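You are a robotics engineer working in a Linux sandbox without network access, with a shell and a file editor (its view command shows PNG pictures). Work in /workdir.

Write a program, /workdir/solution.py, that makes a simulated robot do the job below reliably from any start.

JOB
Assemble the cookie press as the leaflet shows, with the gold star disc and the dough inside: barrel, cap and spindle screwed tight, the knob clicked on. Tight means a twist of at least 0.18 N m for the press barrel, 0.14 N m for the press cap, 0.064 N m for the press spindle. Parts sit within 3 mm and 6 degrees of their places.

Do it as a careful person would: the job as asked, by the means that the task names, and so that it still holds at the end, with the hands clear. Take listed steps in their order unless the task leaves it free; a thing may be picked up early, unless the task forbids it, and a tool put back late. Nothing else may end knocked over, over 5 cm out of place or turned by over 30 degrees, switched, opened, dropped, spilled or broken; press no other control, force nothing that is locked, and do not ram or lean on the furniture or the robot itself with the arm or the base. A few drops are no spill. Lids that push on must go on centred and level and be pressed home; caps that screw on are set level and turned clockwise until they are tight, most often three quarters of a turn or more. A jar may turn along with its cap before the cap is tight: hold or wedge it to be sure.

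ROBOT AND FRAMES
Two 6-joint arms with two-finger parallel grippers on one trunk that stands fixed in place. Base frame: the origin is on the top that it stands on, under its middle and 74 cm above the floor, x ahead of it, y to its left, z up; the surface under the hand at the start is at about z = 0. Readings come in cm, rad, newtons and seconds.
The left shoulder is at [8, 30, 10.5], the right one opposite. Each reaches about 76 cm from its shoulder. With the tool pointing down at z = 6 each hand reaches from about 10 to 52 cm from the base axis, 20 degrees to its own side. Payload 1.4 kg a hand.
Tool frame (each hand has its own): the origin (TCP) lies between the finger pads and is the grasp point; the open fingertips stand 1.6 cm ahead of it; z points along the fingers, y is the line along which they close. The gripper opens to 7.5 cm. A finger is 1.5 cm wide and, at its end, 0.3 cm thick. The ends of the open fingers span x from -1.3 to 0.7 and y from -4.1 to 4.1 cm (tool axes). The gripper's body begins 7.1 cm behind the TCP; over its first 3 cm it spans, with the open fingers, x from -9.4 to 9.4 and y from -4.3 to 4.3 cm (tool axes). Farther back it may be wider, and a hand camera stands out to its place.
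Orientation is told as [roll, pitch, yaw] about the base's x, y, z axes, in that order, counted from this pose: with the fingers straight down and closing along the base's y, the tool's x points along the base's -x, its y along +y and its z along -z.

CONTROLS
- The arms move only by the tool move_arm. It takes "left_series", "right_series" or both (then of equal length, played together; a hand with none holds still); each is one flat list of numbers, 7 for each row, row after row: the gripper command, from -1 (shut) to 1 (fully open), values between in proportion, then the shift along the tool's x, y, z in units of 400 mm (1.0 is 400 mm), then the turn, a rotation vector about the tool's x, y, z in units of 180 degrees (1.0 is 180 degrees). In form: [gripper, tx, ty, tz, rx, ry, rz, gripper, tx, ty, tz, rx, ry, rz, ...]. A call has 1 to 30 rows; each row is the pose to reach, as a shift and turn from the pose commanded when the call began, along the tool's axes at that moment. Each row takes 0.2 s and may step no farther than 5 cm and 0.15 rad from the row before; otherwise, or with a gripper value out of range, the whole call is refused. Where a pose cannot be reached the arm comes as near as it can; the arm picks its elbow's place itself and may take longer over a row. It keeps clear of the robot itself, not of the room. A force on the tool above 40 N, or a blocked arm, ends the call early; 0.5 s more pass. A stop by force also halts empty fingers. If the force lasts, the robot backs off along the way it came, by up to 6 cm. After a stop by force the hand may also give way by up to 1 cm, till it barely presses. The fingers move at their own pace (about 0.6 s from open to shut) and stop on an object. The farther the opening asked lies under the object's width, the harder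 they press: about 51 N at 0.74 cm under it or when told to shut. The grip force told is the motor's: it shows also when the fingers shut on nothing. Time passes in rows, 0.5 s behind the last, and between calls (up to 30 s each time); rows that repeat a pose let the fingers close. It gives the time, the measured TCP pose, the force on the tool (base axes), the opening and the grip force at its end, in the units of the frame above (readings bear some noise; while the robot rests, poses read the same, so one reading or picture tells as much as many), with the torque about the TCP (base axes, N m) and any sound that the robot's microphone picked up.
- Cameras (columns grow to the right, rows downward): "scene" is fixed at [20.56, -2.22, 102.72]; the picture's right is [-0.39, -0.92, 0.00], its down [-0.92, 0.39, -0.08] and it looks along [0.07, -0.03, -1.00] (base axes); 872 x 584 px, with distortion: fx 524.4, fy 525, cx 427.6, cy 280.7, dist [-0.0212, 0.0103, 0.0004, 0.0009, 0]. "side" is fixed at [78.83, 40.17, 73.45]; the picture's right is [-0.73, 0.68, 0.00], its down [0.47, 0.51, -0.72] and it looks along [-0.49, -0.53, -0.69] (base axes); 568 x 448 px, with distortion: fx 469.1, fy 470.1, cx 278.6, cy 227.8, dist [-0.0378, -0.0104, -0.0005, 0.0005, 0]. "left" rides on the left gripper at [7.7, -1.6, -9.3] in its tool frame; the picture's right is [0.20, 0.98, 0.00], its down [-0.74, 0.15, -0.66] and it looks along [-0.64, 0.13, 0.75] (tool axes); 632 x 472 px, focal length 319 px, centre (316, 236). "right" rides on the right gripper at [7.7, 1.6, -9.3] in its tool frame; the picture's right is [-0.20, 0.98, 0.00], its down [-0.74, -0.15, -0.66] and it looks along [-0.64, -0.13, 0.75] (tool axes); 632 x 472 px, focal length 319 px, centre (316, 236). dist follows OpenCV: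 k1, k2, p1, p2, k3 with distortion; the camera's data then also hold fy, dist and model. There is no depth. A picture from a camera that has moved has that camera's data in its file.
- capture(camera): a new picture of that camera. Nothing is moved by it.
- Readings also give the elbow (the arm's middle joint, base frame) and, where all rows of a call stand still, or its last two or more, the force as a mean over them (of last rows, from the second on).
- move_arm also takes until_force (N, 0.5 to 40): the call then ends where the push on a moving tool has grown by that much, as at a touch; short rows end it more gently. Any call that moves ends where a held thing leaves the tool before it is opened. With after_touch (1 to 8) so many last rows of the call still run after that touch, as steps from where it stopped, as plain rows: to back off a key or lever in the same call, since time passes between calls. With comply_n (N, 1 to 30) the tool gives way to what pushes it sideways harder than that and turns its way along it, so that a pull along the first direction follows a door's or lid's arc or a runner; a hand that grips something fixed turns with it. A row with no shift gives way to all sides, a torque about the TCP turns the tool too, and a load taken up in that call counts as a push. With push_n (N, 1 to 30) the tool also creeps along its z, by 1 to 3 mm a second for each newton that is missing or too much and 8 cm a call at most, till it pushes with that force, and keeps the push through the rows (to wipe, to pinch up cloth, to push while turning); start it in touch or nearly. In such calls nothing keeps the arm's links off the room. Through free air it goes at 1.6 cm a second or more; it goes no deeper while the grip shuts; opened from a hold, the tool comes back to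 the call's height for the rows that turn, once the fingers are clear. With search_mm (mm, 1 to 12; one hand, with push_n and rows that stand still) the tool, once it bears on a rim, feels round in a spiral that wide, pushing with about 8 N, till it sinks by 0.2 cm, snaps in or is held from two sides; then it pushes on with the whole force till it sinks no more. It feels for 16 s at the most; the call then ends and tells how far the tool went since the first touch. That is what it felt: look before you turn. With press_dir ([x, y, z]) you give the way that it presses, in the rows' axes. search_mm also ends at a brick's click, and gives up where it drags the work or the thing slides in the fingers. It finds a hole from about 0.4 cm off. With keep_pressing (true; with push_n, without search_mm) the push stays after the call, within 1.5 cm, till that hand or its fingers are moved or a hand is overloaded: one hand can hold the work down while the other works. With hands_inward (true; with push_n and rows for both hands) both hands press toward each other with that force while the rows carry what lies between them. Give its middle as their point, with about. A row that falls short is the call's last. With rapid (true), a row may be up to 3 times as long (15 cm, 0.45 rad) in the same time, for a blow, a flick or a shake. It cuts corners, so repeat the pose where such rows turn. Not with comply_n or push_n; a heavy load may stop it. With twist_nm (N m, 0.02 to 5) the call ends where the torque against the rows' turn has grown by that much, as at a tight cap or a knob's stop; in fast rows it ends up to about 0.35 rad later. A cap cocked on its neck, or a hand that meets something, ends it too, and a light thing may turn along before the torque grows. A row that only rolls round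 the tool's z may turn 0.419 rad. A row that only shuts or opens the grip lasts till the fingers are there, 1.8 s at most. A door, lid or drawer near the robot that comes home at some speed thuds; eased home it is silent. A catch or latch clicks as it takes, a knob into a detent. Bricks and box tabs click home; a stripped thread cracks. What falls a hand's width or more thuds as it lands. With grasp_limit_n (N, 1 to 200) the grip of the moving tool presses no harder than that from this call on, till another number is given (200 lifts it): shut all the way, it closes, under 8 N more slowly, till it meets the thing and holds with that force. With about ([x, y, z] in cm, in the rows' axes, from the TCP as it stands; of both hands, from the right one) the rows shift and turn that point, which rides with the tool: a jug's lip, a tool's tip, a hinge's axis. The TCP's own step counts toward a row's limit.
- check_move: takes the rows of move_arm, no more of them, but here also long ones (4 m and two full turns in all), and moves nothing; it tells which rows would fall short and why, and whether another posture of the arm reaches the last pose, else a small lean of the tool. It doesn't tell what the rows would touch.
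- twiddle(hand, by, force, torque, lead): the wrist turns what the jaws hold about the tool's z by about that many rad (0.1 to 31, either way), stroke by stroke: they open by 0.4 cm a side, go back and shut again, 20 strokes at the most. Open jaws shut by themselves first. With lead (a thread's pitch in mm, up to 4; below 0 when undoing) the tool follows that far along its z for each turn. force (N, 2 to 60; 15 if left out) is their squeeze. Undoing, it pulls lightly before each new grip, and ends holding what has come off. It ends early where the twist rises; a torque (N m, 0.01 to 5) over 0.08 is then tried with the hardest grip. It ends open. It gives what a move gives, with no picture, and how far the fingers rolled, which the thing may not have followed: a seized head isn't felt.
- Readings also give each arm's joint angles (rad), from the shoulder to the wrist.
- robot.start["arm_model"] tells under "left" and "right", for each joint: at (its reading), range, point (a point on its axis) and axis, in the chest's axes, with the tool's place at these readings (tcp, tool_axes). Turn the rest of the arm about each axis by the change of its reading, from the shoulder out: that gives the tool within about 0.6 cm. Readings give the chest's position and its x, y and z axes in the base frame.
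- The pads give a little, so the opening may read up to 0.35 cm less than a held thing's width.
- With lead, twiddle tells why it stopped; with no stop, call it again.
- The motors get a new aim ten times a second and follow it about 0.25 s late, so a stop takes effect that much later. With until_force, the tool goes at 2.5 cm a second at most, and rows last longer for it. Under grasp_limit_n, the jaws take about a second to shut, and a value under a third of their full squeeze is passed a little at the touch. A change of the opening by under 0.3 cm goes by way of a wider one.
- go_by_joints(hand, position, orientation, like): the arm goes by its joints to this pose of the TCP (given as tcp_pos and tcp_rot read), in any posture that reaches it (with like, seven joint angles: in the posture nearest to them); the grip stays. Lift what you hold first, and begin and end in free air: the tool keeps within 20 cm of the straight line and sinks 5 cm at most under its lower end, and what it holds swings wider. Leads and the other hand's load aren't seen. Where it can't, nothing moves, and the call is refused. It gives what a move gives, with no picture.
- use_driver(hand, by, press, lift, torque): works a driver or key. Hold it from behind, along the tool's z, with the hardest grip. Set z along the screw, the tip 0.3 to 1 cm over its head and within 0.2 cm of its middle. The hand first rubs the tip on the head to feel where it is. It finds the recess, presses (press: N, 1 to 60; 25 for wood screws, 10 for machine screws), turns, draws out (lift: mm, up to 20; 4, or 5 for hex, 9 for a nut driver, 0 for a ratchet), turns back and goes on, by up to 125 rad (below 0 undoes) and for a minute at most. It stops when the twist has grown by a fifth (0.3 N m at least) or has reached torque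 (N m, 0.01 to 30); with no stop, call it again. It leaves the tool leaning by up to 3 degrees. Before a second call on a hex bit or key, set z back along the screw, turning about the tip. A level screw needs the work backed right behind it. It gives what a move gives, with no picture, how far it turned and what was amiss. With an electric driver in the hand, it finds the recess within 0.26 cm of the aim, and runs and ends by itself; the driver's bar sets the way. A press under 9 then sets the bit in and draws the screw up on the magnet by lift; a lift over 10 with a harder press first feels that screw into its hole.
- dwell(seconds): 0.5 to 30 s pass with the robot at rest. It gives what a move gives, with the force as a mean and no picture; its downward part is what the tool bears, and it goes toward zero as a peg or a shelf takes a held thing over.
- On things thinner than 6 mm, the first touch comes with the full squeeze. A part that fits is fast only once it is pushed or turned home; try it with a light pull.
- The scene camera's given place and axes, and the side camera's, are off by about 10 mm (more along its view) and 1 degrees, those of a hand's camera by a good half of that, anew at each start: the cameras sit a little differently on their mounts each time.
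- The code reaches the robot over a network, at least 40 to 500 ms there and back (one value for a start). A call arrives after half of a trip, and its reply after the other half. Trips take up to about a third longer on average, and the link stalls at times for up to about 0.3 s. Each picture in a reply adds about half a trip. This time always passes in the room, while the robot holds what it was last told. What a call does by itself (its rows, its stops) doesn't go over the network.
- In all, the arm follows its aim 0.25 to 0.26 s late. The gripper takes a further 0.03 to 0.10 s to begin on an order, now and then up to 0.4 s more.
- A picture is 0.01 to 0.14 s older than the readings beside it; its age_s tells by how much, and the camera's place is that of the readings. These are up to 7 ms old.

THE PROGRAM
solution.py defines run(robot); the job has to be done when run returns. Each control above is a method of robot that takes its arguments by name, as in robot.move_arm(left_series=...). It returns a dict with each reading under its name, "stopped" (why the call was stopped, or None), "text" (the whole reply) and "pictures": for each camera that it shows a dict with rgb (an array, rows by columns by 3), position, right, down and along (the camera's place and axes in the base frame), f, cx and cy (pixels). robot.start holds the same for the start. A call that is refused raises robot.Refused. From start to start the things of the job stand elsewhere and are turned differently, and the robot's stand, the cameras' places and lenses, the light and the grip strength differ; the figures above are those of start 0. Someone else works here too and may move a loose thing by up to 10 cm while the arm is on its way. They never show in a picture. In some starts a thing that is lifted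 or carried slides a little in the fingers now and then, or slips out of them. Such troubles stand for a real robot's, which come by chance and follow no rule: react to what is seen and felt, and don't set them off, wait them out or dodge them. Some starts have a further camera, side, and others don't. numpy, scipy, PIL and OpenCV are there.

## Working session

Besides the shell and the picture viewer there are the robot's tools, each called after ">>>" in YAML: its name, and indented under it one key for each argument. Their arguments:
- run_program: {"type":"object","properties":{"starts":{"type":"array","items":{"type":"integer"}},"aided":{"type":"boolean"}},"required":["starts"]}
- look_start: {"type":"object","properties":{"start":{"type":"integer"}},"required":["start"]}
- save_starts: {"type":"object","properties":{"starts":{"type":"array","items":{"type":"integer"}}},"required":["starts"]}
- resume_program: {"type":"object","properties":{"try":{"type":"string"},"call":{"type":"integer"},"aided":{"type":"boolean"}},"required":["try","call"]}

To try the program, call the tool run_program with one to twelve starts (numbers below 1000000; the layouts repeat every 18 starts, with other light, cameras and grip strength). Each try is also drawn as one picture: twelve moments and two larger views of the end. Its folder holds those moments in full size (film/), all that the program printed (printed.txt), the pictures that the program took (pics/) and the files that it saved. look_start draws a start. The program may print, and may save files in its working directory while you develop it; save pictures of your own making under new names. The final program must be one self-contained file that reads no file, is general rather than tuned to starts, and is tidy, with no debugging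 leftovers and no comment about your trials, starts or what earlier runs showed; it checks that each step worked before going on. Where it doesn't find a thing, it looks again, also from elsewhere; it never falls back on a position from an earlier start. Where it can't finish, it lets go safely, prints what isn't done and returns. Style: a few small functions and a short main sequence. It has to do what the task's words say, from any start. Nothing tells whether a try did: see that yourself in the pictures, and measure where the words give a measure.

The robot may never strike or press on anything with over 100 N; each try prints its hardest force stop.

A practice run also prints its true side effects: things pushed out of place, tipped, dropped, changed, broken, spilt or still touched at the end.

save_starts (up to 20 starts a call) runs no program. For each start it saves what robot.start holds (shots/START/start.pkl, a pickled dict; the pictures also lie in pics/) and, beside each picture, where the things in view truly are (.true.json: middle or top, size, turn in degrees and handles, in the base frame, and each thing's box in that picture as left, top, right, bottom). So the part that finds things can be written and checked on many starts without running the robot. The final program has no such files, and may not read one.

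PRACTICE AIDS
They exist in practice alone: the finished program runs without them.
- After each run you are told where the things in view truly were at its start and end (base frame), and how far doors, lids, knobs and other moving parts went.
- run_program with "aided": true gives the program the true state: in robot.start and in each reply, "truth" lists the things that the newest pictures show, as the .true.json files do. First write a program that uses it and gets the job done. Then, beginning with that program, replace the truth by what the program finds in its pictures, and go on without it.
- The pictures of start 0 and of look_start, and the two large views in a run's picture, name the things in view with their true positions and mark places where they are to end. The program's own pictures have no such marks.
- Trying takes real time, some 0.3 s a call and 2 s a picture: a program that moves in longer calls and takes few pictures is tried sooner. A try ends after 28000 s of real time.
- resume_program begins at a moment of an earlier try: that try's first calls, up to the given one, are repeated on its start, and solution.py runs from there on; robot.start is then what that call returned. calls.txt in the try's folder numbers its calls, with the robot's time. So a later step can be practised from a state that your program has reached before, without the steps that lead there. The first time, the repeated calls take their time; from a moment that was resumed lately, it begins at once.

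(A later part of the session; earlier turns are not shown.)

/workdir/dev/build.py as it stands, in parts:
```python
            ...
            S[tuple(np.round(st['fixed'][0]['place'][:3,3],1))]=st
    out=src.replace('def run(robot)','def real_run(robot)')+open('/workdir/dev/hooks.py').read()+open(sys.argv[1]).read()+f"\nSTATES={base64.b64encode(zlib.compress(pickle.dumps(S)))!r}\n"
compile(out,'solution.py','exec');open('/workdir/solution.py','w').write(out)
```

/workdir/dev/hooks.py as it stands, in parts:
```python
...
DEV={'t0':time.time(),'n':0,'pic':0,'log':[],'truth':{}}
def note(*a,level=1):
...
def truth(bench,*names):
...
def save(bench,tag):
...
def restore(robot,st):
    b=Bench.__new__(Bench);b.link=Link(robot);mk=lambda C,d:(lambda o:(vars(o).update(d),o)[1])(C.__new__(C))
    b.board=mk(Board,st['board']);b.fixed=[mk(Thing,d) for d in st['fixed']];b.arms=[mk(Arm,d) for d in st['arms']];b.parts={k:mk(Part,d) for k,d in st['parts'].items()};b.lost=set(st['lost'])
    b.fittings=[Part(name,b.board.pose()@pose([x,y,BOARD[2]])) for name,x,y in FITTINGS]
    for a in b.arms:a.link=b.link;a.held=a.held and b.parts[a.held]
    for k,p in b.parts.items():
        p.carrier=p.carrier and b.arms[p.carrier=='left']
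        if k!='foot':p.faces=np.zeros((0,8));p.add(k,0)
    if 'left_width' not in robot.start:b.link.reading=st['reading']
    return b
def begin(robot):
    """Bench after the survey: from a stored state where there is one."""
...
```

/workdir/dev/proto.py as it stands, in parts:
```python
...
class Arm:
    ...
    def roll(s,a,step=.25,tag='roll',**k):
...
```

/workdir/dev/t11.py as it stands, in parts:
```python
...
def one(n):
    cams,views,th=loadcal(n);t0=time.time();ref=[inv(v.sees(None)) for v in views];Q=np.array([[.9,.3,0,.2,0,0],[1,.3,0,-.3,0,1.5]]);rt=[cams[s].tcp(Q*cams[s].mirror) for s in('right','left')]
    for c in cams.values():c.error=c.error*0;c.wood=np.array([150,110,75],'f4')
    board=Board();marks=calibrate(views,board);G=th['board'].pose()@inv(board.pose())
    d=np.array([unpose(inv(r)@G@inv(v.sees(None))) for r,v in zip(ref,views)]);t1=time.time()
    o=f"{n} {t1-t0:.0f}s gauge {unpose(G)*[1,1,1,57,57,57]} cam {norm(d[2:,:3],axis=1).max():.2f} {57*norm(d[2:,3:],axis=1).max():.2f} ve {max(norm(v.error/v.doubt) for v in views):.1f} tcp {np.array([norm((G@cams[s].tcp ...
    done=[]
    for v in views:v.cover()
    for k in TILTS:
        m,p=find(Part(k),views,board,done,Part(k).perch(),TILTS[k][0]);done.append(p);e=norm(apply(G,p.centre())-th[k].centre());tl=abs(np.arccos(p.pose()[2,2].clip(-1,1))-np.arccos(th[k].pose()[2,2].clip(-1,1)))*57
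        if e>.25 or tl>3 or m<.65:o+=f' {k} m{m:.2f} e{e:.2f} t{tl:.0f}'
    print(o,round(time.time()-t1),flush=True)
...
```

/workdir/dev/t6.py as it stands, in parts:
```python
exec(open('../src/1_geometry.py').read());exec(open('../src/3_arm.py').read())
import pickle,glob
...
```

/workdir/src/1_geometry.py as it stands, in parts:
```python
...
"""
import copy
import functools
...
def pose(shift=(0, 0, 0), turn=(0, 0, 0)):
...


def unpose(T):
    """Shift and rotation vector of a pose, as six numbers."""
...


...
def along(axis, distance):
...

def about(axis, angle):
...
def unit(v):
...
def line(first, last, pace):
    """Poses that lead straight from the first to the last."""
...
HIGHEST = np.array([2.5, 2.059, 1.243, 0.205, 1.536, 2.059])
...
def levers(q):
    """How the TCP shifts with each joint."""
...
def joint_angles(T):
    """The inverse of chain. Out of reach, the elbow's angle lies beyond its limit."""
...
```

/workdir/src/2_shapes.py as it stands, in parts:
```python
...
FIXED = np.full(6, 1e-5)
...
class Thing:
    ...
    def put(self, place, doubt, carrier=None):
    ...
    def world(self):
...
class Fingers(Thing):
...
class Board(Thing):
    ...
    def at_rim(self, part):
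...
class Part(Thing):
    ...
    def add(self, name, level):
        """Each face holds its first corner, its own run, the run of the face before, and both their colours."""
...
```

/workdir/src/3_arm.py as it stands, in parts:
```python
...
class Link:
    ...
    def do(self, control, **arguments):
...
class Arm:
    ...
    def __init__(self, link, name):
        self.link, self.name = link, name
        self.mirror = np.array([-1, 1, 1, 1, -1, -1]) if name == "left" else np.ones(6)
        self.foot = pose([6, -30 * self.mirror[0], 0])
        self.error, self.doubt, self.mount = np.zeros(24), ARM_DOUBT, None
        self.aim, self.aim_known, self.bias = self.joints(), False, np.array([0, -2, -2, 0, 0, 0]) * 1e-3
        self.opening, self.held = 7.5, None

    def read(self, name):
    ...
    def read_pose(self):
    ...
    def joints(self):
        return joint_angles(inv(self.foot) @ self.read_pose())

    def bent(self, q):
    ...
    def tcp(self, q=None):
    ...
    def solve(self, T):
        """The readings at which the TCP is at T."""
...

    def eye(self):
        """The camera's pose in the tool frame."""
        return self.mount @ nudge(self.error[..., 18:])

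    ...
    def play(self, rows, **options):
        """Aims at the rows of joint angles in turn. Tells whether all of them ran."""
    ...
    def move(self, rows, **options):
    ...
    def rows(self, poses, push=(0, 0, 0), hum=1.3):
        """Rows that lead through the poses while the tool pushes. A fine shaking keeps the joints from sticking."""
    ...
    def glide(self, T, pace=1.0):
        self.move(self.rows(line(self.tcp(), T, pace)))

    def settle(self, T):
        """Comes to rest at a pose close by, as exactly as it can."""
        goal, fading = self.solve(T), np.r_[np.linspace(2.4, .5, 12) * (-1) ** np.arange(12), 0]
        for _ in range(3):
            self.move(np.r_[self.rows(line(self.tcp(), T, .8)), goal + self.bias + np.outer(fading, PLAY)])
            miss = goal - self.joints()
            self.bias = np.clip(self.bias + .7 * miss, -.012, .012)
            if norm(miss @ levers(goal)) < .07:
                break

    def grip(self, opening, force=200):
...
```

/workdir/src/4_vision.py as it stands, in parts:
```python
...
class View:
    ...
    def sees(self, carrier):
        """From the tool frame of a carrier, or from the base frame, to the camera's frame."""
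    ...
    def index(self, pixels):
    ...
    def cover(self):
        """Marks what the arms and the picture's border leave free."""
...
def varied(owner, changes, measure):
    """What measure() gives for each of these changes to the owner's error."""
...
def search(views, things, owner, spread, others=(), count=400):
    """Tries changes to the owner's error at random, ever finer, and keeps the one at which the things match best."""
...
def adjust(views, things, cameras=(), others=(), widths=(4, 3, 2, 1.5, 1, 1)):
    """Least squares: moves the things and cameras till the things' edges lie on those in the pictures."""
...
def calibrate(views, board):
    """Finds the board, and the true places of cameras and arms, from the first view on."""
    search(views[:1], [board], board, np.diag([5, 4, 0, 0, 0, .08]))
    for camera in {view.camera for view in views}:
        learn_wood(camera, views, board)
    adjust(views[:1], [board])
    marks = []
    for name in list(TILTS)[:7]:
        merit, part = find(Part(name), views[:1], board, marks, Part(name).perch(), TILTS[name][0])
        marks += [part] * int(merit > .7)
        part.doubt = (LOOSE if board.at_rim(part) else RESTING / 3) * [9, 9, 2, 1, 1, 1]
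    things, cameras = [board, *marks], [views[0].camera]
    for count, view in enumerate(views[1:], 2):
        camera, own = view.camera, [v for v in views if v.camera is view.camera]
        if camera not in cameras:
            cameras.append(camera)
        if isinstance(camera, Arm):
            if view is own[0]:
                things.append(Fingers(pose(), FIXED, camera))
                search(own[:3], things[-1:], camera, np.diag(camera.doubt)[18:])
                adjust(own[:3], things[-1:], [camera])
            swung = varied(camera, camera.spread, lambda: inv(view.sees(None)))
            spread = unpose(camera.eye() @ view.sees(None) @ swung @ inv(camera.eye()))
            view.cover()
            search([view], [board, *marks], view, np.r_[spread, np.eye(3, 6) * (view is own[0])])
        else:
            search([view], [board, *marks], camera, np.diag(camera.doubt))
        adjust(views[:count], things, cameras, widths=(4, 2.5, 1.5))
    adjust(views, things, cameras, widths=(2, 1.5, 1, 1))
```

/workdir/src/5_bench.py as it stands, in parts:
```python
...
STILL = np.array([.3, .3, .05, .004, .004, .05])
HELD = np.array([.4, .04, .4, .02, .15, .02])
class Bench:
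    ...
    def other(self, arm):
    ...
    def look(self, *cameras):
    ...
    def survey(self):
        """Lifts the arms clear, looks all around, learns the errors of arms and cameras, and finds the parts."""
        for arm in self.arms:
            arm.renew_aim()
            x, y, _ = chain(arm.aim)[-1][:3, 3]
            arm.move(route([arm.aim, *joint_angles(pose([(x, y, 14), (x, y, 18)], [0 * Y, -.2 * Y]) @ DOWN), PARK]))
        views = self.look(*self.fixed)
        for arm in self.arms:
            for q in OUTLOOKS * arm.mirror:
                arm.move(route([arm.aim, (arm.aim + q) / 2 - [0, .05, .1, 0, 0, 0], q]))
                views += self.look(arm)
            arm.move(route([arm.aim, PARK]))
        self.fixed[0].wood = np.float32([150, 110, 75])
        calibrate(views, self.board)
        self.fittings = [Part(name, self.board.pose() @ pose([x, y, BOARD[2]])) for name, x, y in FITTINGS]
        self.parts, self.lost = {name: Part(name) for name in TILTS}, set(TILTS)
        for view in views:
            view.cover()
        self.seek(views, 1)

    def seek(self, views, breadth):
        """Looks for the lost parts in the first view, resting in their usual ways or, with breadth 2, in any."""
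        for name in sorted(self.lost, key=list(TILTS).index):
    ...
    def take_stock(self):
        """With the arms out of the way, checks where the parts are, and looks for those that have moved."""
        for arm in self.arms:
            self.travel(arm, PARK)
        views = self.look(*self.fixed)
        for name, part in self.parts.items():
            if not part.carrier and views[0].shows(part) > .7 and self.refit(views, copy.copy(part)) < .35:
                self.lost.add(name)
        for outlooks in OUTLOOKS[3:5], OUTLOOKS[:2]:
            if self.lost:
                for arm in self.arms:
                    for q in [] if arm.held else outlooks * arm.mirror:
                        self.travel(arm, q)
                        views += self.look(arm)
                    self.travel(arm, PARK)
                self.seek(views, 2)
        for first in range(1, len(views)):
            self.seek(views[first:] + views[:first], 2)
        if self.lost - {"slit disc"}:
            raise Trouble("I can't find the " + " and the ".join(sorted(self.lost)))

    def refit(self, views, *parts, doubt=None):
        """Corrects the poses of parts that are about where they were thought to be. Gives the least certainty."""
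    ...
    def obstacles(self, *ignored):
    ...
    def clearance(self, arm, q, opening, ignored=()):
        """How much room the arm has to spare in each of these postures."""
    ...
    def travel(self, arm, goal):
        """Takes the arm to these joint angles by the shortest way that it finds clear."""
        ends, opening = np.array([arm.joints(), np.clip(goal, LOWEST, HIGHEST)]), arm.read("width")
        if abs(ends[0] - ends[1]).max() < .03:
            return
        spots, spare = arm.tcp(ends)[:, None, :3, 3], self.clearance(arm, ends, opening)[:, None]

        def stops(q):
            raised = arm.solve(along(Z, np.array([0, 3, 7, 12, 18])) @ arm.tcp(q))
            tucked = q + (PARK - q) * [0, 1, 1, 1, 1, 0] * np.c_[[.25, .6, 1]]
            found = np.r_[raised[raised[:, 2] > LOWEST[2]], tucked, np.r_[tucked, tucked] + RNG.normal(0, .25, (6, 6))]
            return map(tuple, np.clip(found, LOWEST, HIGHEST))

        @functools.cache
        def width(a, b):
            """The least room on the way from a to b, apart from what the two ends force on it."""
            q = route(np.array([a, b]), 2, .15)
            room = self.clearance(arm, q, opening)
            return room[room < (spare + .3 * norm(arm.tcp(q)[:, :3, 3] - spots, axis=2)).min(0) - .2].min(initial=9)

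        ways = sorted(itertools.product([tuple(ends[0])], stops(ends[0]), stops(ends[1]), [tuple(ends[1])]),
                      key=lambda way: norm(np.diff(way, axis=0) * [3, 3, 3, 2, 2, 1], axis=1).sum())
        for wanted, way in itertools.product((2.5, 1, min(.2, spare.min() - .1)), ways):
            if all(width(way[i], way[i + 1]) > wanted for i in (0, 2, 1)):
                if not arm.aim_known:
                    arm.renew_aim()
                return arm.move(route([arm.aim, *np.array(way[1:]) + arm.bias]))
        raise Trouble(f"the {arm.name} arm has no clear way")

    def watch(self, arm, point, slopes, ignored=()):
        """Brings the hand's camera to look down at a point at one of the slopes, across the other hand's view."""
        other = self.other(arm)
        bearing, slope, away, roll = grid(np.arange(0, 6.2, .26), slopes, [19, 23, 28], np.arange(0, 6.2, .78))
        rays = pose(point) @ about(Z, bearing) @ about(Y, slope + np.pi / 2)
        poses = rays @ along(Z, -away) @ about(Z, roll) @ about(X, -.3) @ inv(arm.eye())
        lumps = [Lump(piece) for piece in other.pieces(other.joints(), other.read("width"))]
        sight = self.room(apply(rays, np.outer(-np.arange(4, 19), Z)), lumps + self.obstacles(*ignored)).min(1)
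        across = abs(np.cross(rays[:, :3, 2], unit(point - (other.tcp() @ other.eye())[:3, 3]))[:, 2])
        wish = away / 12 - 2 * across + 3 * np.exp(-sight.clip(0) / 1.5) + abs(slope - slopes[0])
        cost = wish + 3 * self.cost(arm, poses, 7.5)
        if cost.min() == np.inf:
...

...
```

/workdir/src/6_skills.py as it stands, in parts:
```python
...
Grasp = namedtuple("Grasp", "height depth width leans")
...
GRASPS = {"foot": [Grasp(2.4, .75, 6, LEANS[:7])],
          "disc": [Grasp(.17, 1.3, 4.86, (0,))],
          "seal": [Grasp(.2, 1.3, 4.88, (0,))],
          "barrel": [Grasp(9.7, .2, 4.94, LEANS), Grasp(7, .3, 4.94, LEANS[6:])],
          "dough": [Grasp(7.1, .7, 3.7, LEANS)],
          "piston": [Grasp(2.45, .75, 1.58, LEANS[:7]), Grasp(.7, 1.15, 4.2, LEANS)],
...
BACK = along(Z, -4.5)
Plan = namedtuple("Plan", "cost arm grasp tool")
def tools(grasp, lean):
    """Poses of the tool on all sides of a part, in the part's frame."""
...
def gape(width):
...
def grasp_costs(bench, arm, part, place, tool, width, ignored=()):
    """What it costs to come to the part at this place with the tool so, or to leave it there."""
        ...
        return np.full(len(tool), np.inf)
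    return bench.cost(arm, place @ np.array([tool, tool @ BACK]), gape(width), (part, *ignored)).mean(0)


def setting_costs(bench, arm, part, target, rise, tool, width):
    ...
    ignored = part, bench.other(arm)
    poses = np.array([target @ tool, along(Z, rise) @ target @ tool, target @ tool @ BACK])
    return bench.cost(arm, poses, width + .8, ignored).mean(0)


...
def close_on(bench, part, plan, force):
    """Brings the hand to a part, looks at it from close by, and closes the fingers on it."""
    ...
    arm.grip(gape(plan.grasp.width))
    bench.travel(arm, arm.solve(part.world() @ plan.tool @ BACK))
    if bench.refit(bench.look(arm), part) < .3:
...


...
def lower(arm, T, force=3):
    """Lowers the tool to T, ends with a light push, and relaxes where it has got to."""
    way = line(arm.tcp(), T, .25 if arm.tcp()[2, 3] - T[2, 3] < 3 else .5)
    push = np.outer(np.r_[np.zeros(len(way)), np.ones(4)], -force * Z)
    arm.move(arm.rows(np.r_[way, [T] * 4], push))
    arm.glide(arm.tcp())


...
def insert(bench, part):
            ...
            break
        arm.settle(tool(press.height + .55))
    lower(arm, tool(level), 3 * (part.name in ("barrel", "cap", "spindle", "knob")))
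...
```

```bash
cd /workdir && python3 - <<'E'
s=open('src/4_vision.py').read()
a=s.index('    things, cameras = [board, *marks]')
s=s[:a]+'''    things, cameras = [board, *(mark for mark in marks if not board.at_rim(mark))], [views[0].camera]
    views = views[:1] + sorted(views[1:], key=lambda view: -sum(map(view.shows, things[1:])))
    for count, view in enumerate(views[1:], 2):
        camera, own = view.camera, [v for v in views if v.camera is view.camera]
        cameras += [camera] * (view is own[0])
        if isinstance(camera, Arm):
            if view is own[0]:
                things.append(Fingers(pose(), FIXED, camera))
                search(own[:3], things[-1:], camera, np.diag(camera.doubt)[18:])
                adjust(own[:3], things[-1:], [camera])
            swung = varied(camera, camera.spread, lambda: inv(view.sees(None)))
            spread = unpose(camera.eye() @ view.sees(None) @ swung @ inv(camera.eye()))
            view.cover()
            search([view], [board, *marks], view, np.r_[spread, np.eye(3, 6) * (view is own[0])])
        else:
            search([view], [board, *marks], camera, np.diag(camera.doubt))
        adjust(views[:count], things, cameras, widths=(4, 2.5, 1.5) if view in own[:4] else (2.5,))
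    for view in views:
        view.cover()
'''
open('src/4_vision.py','w').write(s)

s=open('src/5_bench.py').read()
s=s.replace('''        for view in views:
            view.cover()
        self.seek(views, 1)
''','''        self.seek(views, 1)
        things = [self.board, *self.obstacles(*self.fittings), *(Fingers(pose(), FIXED, arm) for arm in self.arms)]
        adjust(views, things, self.fixed + self.arms, widths=(3, 2, 1.5, 1, 1, 1))
''')
s=s.replace('''                    for q in [] if arm.held else outlooks * arm.mirror:
                        self.travel(arm, q)
                        views += self.look(arm)
''','''                    for q in outlooks * arm.mirror:
                        if not arm.held and self.clearance(arm, q[None], 7.5) > 2:
                            self.travel(arm, q)
                            views += self.look(arm)
''')
s=s.replace("np.outer(-np.arange(4, 19), Z)), lumps + self.obstacles(*ignored)).min(1)","np.outer(-np.arange(5, 23), Z)), lumps + self.obstacles(*ignored)).min(1)").replace("3 * np.exp(-sight.clip(0) / 1.5)","5 * np.exp(-sight.clip(0) / 1.5)")
s=s.replace('''        if abs(ends[0] - ends[1]).max() < .03:''','''        if abs(ends[0] - ends[1]).max() < .025:''')
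open('src/5_bench.py','w').write(s)

s=open('src/3_arm.py').read()
s=s.replace("self.opening, self.held = 7.5, None","self.opening, self.held, self.supposed = 7.5, None, None").replace('''        self.aim, self.aim_known, self.bias = self.joints(), False, np.array([0, -2, -2, 0, 0, 0]) * 1e-3
        self.opening, self.held, self.supposed = 7.5, None, None
''','''        self.opening, self.held, self.supposed = 7.5, None, None
        self.aim, self.aim_known, self.bias = self.joints(), False, np.array([0, -2, -2, 0, 0, 0]) * 1e-3
''')
s=s.replace('''        return joint_angles(inv(self.foot) @ self.read_pose())
''','''        return joint_angles(inv(self.foot) @ self.read_pose()) if self.supposed is None else self.supposed

    @contextlib.contextmanager
    def supposed_at(self, T):
        self.supposed = self.solve(T)
        try:
            yield
        finally:
            self.supposed = None
''')
s=s.replace('''    def eye(self):''','''    def ease(self, T):
        """The poses, with the fingers pitched outward where the wrist can't bend far enough for them."""
        for _ in range(4):
            q, at = self.solve(T), T[..., :3, 3]
            excess = np.clip(q[..., 3:4] - HIGHEST[3] + .06, 0, .4)
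            T = pose(at, -.5 * excess * about(Z, q[..., 0])[..., :3, 1]) @ pose(-at) @ T
        return T

    def eye(self):''')
s=s.replace("self.move(self.rows(line(self.tcp(), T, pace)))","self.move(self.rows(self.ease(line(self.tcp(), T, pace))))")
s=s.replace('''        for _ in range(3):
            self.move(np.r_''','''        for gain in .7, .4, .3, .3:
            self.move(np.r_''').replace("self.bias + .7 * miss","self.bias + gain * miss").replace("def settle(self, T):","def settle(self, T, within=.1):").replace("levers(goal)) < .07","levers(goal)) < within")
open('src/3_arm.py','w').write(s)
s=open('src/1_geometry.py').read()
s=s.replace("import copy","import contextlib\nimport copy")
open('src/1_geometry.py','w').write(s)

s=open('src/6_skills.py').read()
s=s.replace("return bench.cost(arm, place @ np.array([tool, tool @ BACK]), gape(width), (part, *ignored)).mean(0)","poses = np.array([place @ tool, arm.ease(place @ tool @ BACK)])\n    return bench.cost(arm, poses, gape(width), (part, *ignored)).mean(0)")
s=s.replace("target @ tool @ BACK])","arm.ease(target @ tool @ BACK)])")
s=s.replace("arm.solve(part.world() @ plan.tool @ BACK)","arm.solve(arm.ease(part.world() @ plan.tool @ BACK))")
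s=s.replace('''    way = line(arm.tcp(), T, .25 if arm.tcp()[2, 3] - T[2, 3] < 3 else .5)
    push = np.outer(np.r_[np.zeros(len(way)), np.ones(4)], -force * Z)
    arm.move(arm.rows(np.r_[way, [T] * 4], push))
    arm.glide(arm.tcp())
''','''    drop = max(arm.tcp()[2, 3] - T[2, 3], 0)
    heights = drop * (1 - np.linspace(0, 1, 8 + int(3 * drop)) ** 2)
    push = np.outer(np.r_[0 * heights, np.ones(4)], -force * Z)
    arm.move(arm.rows(along(Z, np.r_[heights, np.zeros(4)]) @ T, push))
    if force:
        arm.glide(arm.tcp())
''')
s=s.replace("arm.settle(tool(press.height + .55))","arm.settle(tool(press.height + .45), .07)")
s+='''

# ---------------------------------------------------------------- screwing

def plan_stroke(bench, part):
    """The arm, and the longest run of tool poses round the part that it can follow."""
    grasp, plans = GRASPS[part.name][0], [Plan(-4, None, None, None)]
    for arm, lean in itertools.product(bench.arms, (0, 10, 20, 30, 40, 50)):
        tool = tools(grasp, lean)
        cost = grasp_costs(bench, arm, part, part.pose(), tool, grasp.width, [bench.other(arm)])
        good = np.tile((cost < 1.9) & (arm.solve(part.pose() @ tool)[:, 3] < HIGHEST[3] - .1), 2)
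        for first in np.flatnonzero(good[:len(tool)]):
            count = np.argmin(np.r_[good[first:], False])
            plans.append(Plan(lean / 5 - count, arm, grasp, np.roll(tool, -first, 0)[:count]))
        note('stroke plan', arm.name, lean, good.sum() // 2, level=2)  # DEV
    return min(plans, key=lambda plan: plan.cost)


def turn(arm, poses, push, **stop):
    """Turns what the fingers hold through the poses while pushing down. Gives the twist at the end."""
    poses = pose(arm.tcp()[:3, 3] - poses[0, :3, 3]) @ poses
    axis = unit(unpose(poses[1] @ inv(poses[0]))[3:])
    arm.move(arm.rows(poses[[0, 0, 0]], np.outer([.3, .6, 1], push * axis)))
    arm.play(arm.rows(poses, push * axis, hum=0 if stop else 1.3), **stop)
    twist = -arm.read("wrist_torque") @ axis
    note('turn', twist, 'F', arm.read("wrist_force"), 'off', arm.tcp()[:3, 3] - poses[-1, :3, 3], 'w', arm.read("width"), arm.read("gripper_force"))  # DEV
    arm.move(arm.rows(arm.tcp()[None]))
    return twist


def plan_hold(bench, arm, part, grasp):
    plans = [Plan(np.inf, None, None, None)]
    for lean in grasp.leans:
        tool = tools(grasp, lean)
        cost = grasp_costs(bench, arm, part, part.world(), tool, grasp.width)
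        plans.append(Plan(cost.min(), arm, grasp, tool[cost.argmin()]))
    return min(plans, key=lambda plan: plan.cost)
'''
open('src/6_skills.py','w').write(s)
s=open('dev/hooks.py').read()
s=s.replace("a.link=b.link;a.held=","a.link=b.link;a.supposed=None;a.held=")
open('dev/hooks.py','w').write(s)
E
cat > dev/m3.py <<'E'
def strokes(b,part,n,push,sq):
    press=b.parts['foot'];plan=plan_stroke(b,part);arm=plan.arm;note('STROKES',arm.name,len(plan.tool))
    close_on(b,part,plan._replace(tool=plan.tool[0]),sq)
    for i in range(n):
        if i:
            arm.move(arm.rows(part.pose()@plan.tool[::-1]));arm.settle(part.pose()@plan.tool[0],.2);arm.grip(0,sq)
        turn(arm,part.pose()@plan.tool,push);arm.grip(gape(plan.grasp.width));truth(b,'foot','barrel',part.name)
    return plan
def main(robot):
    b=begin(robot);press=b.parts['foot'];part=b.parts['barrel'];part.put(press.pose()@along(Z,2.9),STILL)
    plan=strokes(b,part,7,12,40);arm=plan.arm;helper=b.other(arm)
    arm.glide(arm.tcp()@BACK);press.add('barrel',2);del b.parts['barrel'];b.refit(b.look(arm),press);b.link.do('dwell',seconds=.5);save(b,'run')
    base=press.pose();away=unit((base-helper.foot)[:3,3]*[1,1,0]);edge=base[:3,3]+3.7*away;tip=pose(edge,np.outer(np.linspace(0,.3,8),np.cross(Z,away)))@pose(-edge)
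    best=[]
    for i in range(0,len(plan.tool)-6,3):
        tool=along(Z,2)@plan.tool[i:i+7];press.put(tip[-1]@base,STILL)
        c=b.cost(arm,press.pose()@tool,5,(press,helper)).max()
        with arm.supposed_at(press.pose()@tool[3]):h=plan_hold(b,helper,press,Grasp(2.4,.8,6,(65,70,75)))
        note('hold',i,c,h.cost);best.append((c+h.cost,i,tool,h))
    _,_,tool,h=min(best);press.put(base,STILL)
    close_on(b,press,plan._replace(tool=tool[0]),30)
    arm.move(arm.rows(tip@arm.tcp(),-1.5*Z));press.put(inv(tool[0]),HELD,arm);truth(b,'foot','barrel')
    close_on(b,press,h,200);truth(b,'foot','barrel');b.link.do('dwell',seconds=.5);save(b,'held')
    for sq in(6,10,14,18,24,32,42,200):
        arm.grip(0,sq);turn(arm,press.world()@about(Z,-np.linspace(0,.25,8))@inv(press.pose()),1.5,twist_nm=4);truth(b,'foot','barrel')
E
python3 dev/build.py dev/m3.py runs/021_start18/state_end.pkl; tail -2 runs/021_start18/calls.txt; cd dev; sed -i 's/marks=calibrate(views,board);G=/calibrate(views,board);G=/' t11.py; nohup python3 t11.py > /tmp/t11.out 2>&1 &
```

```text
resume at call 207
206 392.8 s capture
207 395.0 s dwell
```

>>> resume_program:
  try: "021_start18"
  call: 207
  aided: true

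```text
start 18: the program ran to its end; ended at 602 s after 90 calls; force stops 0; side effects: press barrel is still touched; picture: runs/023_start18/film.png
truly, at the start (base frame, cm): press foot ring middle [22.1, -13.2, 1.7], turned -160.0 degrees; star disc middle [30.5, 13.2, 2.8], turned -90.0 degrees; sealing ring middle [38.5, 11.7, 2.8], turned -90.0 degrees; dough roll middle [36.0, -18.3, 5.2], turned 89.0 degrees; press piston middle [47.1, -3.3, 2.8], turned -122.0 degrees; press barrel middle [46.6, 6.0, 6.7], turned -138.0 degrees; press cap middle [47.3, -13.4, 2.7], turned -4.0 degrees; press spindle middle [46.3, -25.1, 2.1], turned -44.0 degrees; press knob middle [32.6, -3.3, 2.6], turned 131.0 degrees; slit disc middle [30.5, 21.2, 2.8], turned -90.0 degrees; cookie press board middle [43.0, -1.8, 2.1], turned -90.0 degrees; leaflet middle [71.0, -4.3, 13.3], turned -91.0 degrees
truly, at the end (base frame, cm): press foot ring middle [16.8, -6.8, 2.5], turned 56.0 degrees; star disc middle [16.6, -6.8, 2.2], turned 12.0 degrees; sealing ring middle [16.8, -6.9, 2.6], turned -162.0 degrees; dough roll middle [36.0, -18.3, 5.2], turned 89.0 degrees; press piston middle [47.1, -3.3, 2.8], turned -122.0 degrees; press barrel middle [17.1, -8.1, 8.1], turned 85.0 degrees; press cap middle [47.3, -13.4, 2.7], turned -4.0 degrees; press spindle middle [46.3, -25.1, 2.1], turned -44.0 degrees; press knob middle [32.6, -3.3, 2.6], turned 131.0 degrees; slit disc middle [30.5, 21.2, 2.8], turned -90.0 degrees; cookie press board middle [43.0, -1.8, 2.1], turned -90.0 degrees
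main(robot)
        ~~~~^^^^^^^
  File "solution.py", line 1263, in main
    close_on(b,press,h,200);truth(b,'foot','barrel');b.link.do('dwell',seconds=.5);save(b,'held')
    ~~~~~~~~^^^^^^^^^^^^^^^
  File "solution.py", line 1204, in close_on
    note('close_on',part.name,plan.arm.name,plan.cost,'lean',np.degrees(np.arctan2(-plan.tool[2,0],-plan.tool[2,2])),'h',plan.grasp.height,part.centre())
                              ^^^^^^^^^^^^^
AttributeError: 'NoneType' object has no attribute 'name'

took 588 calls 297
```

```bash
cd /workdir; cut -c1-230 $(ls -d runs/* | tail -1)/notes.txt; cut -c1-200 /tmp/t11.out
```

```text
  [207 339s] stroke plan right 0 12
  [207 339s] stroke plan right 10 15
  [207 339s] stroke plan right 20 17
  [207 340s] stroke plan right 30 8
  [207 340s] stroke plan right 40 5
  [207 340s] stroke plan right 50 4
  [207 340s] stroke plan left 0 6
  [207 340s] stroke plan left 10 13
  [207 340s] stroke plan left 20 12
  [207 340s] stroke plan left 30 11
  [207 340s] stroke plan left 40 10
  [207 340s] stroke plan left 50 9
[207 340s] STROKES right 17
[207 340s] close_on barrel right -13.00 lean 20.00 h 9.70 [15.14 -5.03  8.37]
[212 348s] refit 1.17 barrel [-0.09  0.42  0.01] ax [ 0. -0. -0.]
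[216 358s]  width 4.89 miss [-0.04  0.03  0.01] bias [-1.2  -2.41  0.15 -0.32  0.19 -1.05]
[219 375s] turn 0.07 F [ 2.4 -1.3  9.1] off [-0.07 -0.09 -0.47] w 4.88 39.9
[222 380s] TRUE [('foot', [16.4, -4.9, 1.7], 0, 97.0), ('barrel', [16.4, -4.9, 8.3], 0, -31.0), ('barrel', [16.4, -4.9, 8.3], 0, -31.0)]
[229 406s] turn 0.12 F [ 0.6 -1.6  7.6] off [-0.19 -0.01 -0.33] w 4.84 39.7
[232 411s] TRUE [('foot', [16.4, -4.9, 1.7], 0, 97.0), ('barrel', [16.4, -4.9, 8.1], 0, 169.0), ('barrel', [16.4, -4.9, 8.1], 0, 169.0)]
[239 434s] turn 0.05 F [1.  1.4 9.7] off [-0.11 -0.06 -0.31] w 4.81 40.9
[242 439s] TRUE [('foot', [16.3, -4.9, 1.7], 0, 95.0), ('barrel', [16.3, -4.9, 8.0], 0, 9.0), ('barrel', [16.3, -4.9, 8.0], 0, 9.0)]
[249 461s] turn 0.08 F [ 1.2 -0.3 10.3] off [-0.41 -0.05 -0.31] w 4.83 39.1
[252 465s] TRUE [('foot', [16.1, -4.8, 1.7], 0, 95.0), ('barrel', [16.1, -4.8, 7.9], 0, -150.0), ('barrel', [16.1, -4.8, 7.9], 0, -150.0)]
[259 489s] turn 0.11 F [ 0.5 -1.4  6.4] off [-0.42 -0.14 -0.34] w 4.84 40.0
[262 494s] TRUE [('foot', [16.1, -4.7, 1.7], 0, 95.0), ('barrel', [16.1, -4.7, 7.7], 0, 53.0), ('barrel', [16.1, -4.7, 7.7], 0, 53.0)]
[269 521s] turn 0.13 F [ 1.2 -0.1 10.2] off [-0.51 -0.08 -0.33] w 4.84 39.6
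[272 525s] TRUE [('foot', [16.1, -4.8, 1.7], 0, 94.0), ('barrel', [16.1, -4.8, 7.6], 0, -104.0), ('barrel', [16.1, -4.8, 7.6], 0, -104.0)]
[279 557s] turn 0.08 F [ 0.5 -1.6  9. ] off [-0.48 -0.28 -0.32] w 4.84 39.1
[282 563s] TRUE [('foot', [16.2, -4.9, 1.7], 0, 69.0), ('barrel', [16.2, -4.9, 7.5], 0, 99.0), ('barrel', [16.2, -4.9, 7.5], 0, 99.0)]
[285 565s] refit 1.26 foot [-0.    0.34  0.01] ax [-0.01 -0.   -0.  ]
[286 566s] SAVED run
[286 567s] hold 0 inf inf
[286 567s] hold 3 inf 0.90
[286 567s] hold 6 inf 0.90
[286 567s] hold 9 inf 1.06
[286 567s] close_on foot right -13.00 lean 20.00 h 9.70 [15.09 -4.72  6.48]
[291 575s] refit 1.36 foot [-0.19  0.13 -0.  ] ax [ 0.01 -0.    0.  ]
[295 582s]  width 4.86 miss [ 0.1   0.02 -0.05] bias [-3.95 -2.55 -0.6   0.73  1.42  4.28]
[297 588s] TRUE [('foot', [16.8, -6.8, 2.5], 13, 56.0), ('barrel', [17.1, -8.1, 8.1], 13, 85.0)]
[297 588s] Traceback (most recent call last):
  File "solution.py", line 1238, in run
    try:main(robot)
        ~~~~^^^^^^^
  File "solution.py", line 1263, in main
    close_on(b,press,h,200);truth(b,'foot','barrel');b.link.do('dwell',seconds=.5);save(b,'held')
    ~~~~~~~~^^^^^^^^^^^^^^^
  File "solution.py", line 1204, in close_on
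    note('close_on',part.name,plan.arm.name,plan.cost,'lean',np.degrees(np.arctan2(-plan.tool[2,0],-plan.tool[2,2])),'h',plan.grasp.height,part.centre())
                              ^^^^^^^^^^^^^
AttributeError: 'NoneType' object has no attribute 'name'

18 53s gauge [ 1.1  -0.43  0.   -0.   -0.    0.05] cam 0.23 0.39 ve 3.6 tcp [0.1  0.06] spindle m0.94 e0.25 t0 30
19 50s gauge [-0.65 -0.42  0.    0.    0.   -0.28] cam 0.20 0.41 ve 2.4 tcp [0.19 0.17] 34
23 58s gauge [-0.24  0.14  0.    0.   -0.   -0.04] cam 0.22 0.57 ve 3.0 tcp [0.12 0.14] spindle m0.86 e0.25 t1 30
21 59s gauge [-0.07  0.04  0.    0.    0.   -0.25] cam 0.11 0.24 ve 3.2 tcp [0.2  0.09] piston m0.60 e0.08 t0 35
24 58s gauge [ 0.47 -0.21  0.    0.    0.    0.31] cam 0.43 1.20 ve 4.3 tcp [0.54 0.18] knob m1.08 e0.22 t4 barrel m0.74 e25.94 t90 piston m1.11 e0.36 t0 41
25 62s gauge [ 0.01 -0.16  0.    0.   -0.   -0.04] cam 0.13 0.32 ve 2.9 tcp [0.29 0.05] 37
26 58s gauge [-0.48 -0.01  0.   -0.    0.   -0.01] cam 0.31 0.39 ve 2.9 tcp [0.22 0.24] foot m1.15 e0.30 t0 32
28 60s gauge [-0.76  0.46  0.   -0.    0.   -0.34] cam 0.14 0.27 ve 3.0 tcp [0.11 0.11] piston m0.62 e0.31 t3 32
29 54s gauge [ 0.59 -0.15 -0.    0.   -0.    0.04] cam 1.26 1.62 ve 3.9 tcp [1.32 0.25] foot m1.07 e0.68 t0 knob m1.15 e0.29 t0 piston m0.68 e0.29 t0 33
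30 57s gauge [-0.05 -0.86  0.   -0.    0.   -0.14] cam 0.74 0.77 ve 3.5 tcp [0.69 0.38] seal m1.34 e0.31 t0 foot m1.22 e0.35 t0 cap m1.36 e0.27 t0 disc m1.13 e0.28 t0 slit disc m1.09 e0.25 t0 knob m1.
31 52s gauge [ 0.31  0.28  0.    0.    0.   -0.13] cam 0.13 0.27 ve 3.2 tcp [0.07 0.05] 38
34 53s gauge [ 0.09 -0.01  0.    0.    0.    0.31] cam 0.29 0.79 ve 3.0 tcp [0.22 0.36] 35
```

```bash
cd /workdir && wc -l src/*.py dev/*.py && ls runs | tail -30
```

```text
   117 src/1_geometry.py
   198 src/2_shapes.py
   143 src/3_arm.py
   285 src/4_vision.py
   201 src/5_bench.py
   217 src/6_skills.py
    12 dev/a1.py
    19 dev/a10.py
    16 dev/a2.py
    18 dev/a3.py
    29 dev/a4.py
    33 dev/a4b.py
    30 dev/a5.py
    23 dev/a6.py
    12 dev/a7.py
    27 dev/a8.py
    21 dev/a9.py
    66 dev/base.py
    14 dev/build.py
     1 dev/cal.py
    47 dev/camfit.py
    33 dev/e1.py
     5 dev/e10.py
    22 dev/e11.py
    20 dev/e12.py
    27 dev/e2.py
    15 dev/e3.py
    17 dev/e4.py
    11 dev/e5.py
    16 dev/e6.py
    21 dev/e7.py
    11 dev/e8.py
    22 dev/e9.py
    79 dev/hooks.py
    41 dev/kin.py
     8 dev/m1.py
    13 dev/m2.py
    25 dev/m3.py
    13 dev/mont.py
    68 dev/proto.py
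    14 dev/proto2.py
    10 dev/t1.py
    15 dev/t10.py
    15 dev/t11.py
    10 dev/t12.py
    24 dev/t2.py
     6 dev/t3.py
    10 dev/t4.py
     9 dev/t5.py
    30 dev/t6.py
    25 dev/t7.py
     5 dev/t8.py
    30 dev/t9.py
    82 dev/vis.py
  2281 total
012_start17
013_start17
014_start12
015_start17
016_start17
017_start17
018_start12
018_start32
018_start53
019_start32
019_start53
020_start18
020_start19
020_start21
020_start23
020_start24
020_start25
020_start26
020_start28
020_start29
020_start30
020_start31
020_start34
021_start18
021_start20
021_start22
021_start25
022_start18
022_start22
023_start18
```

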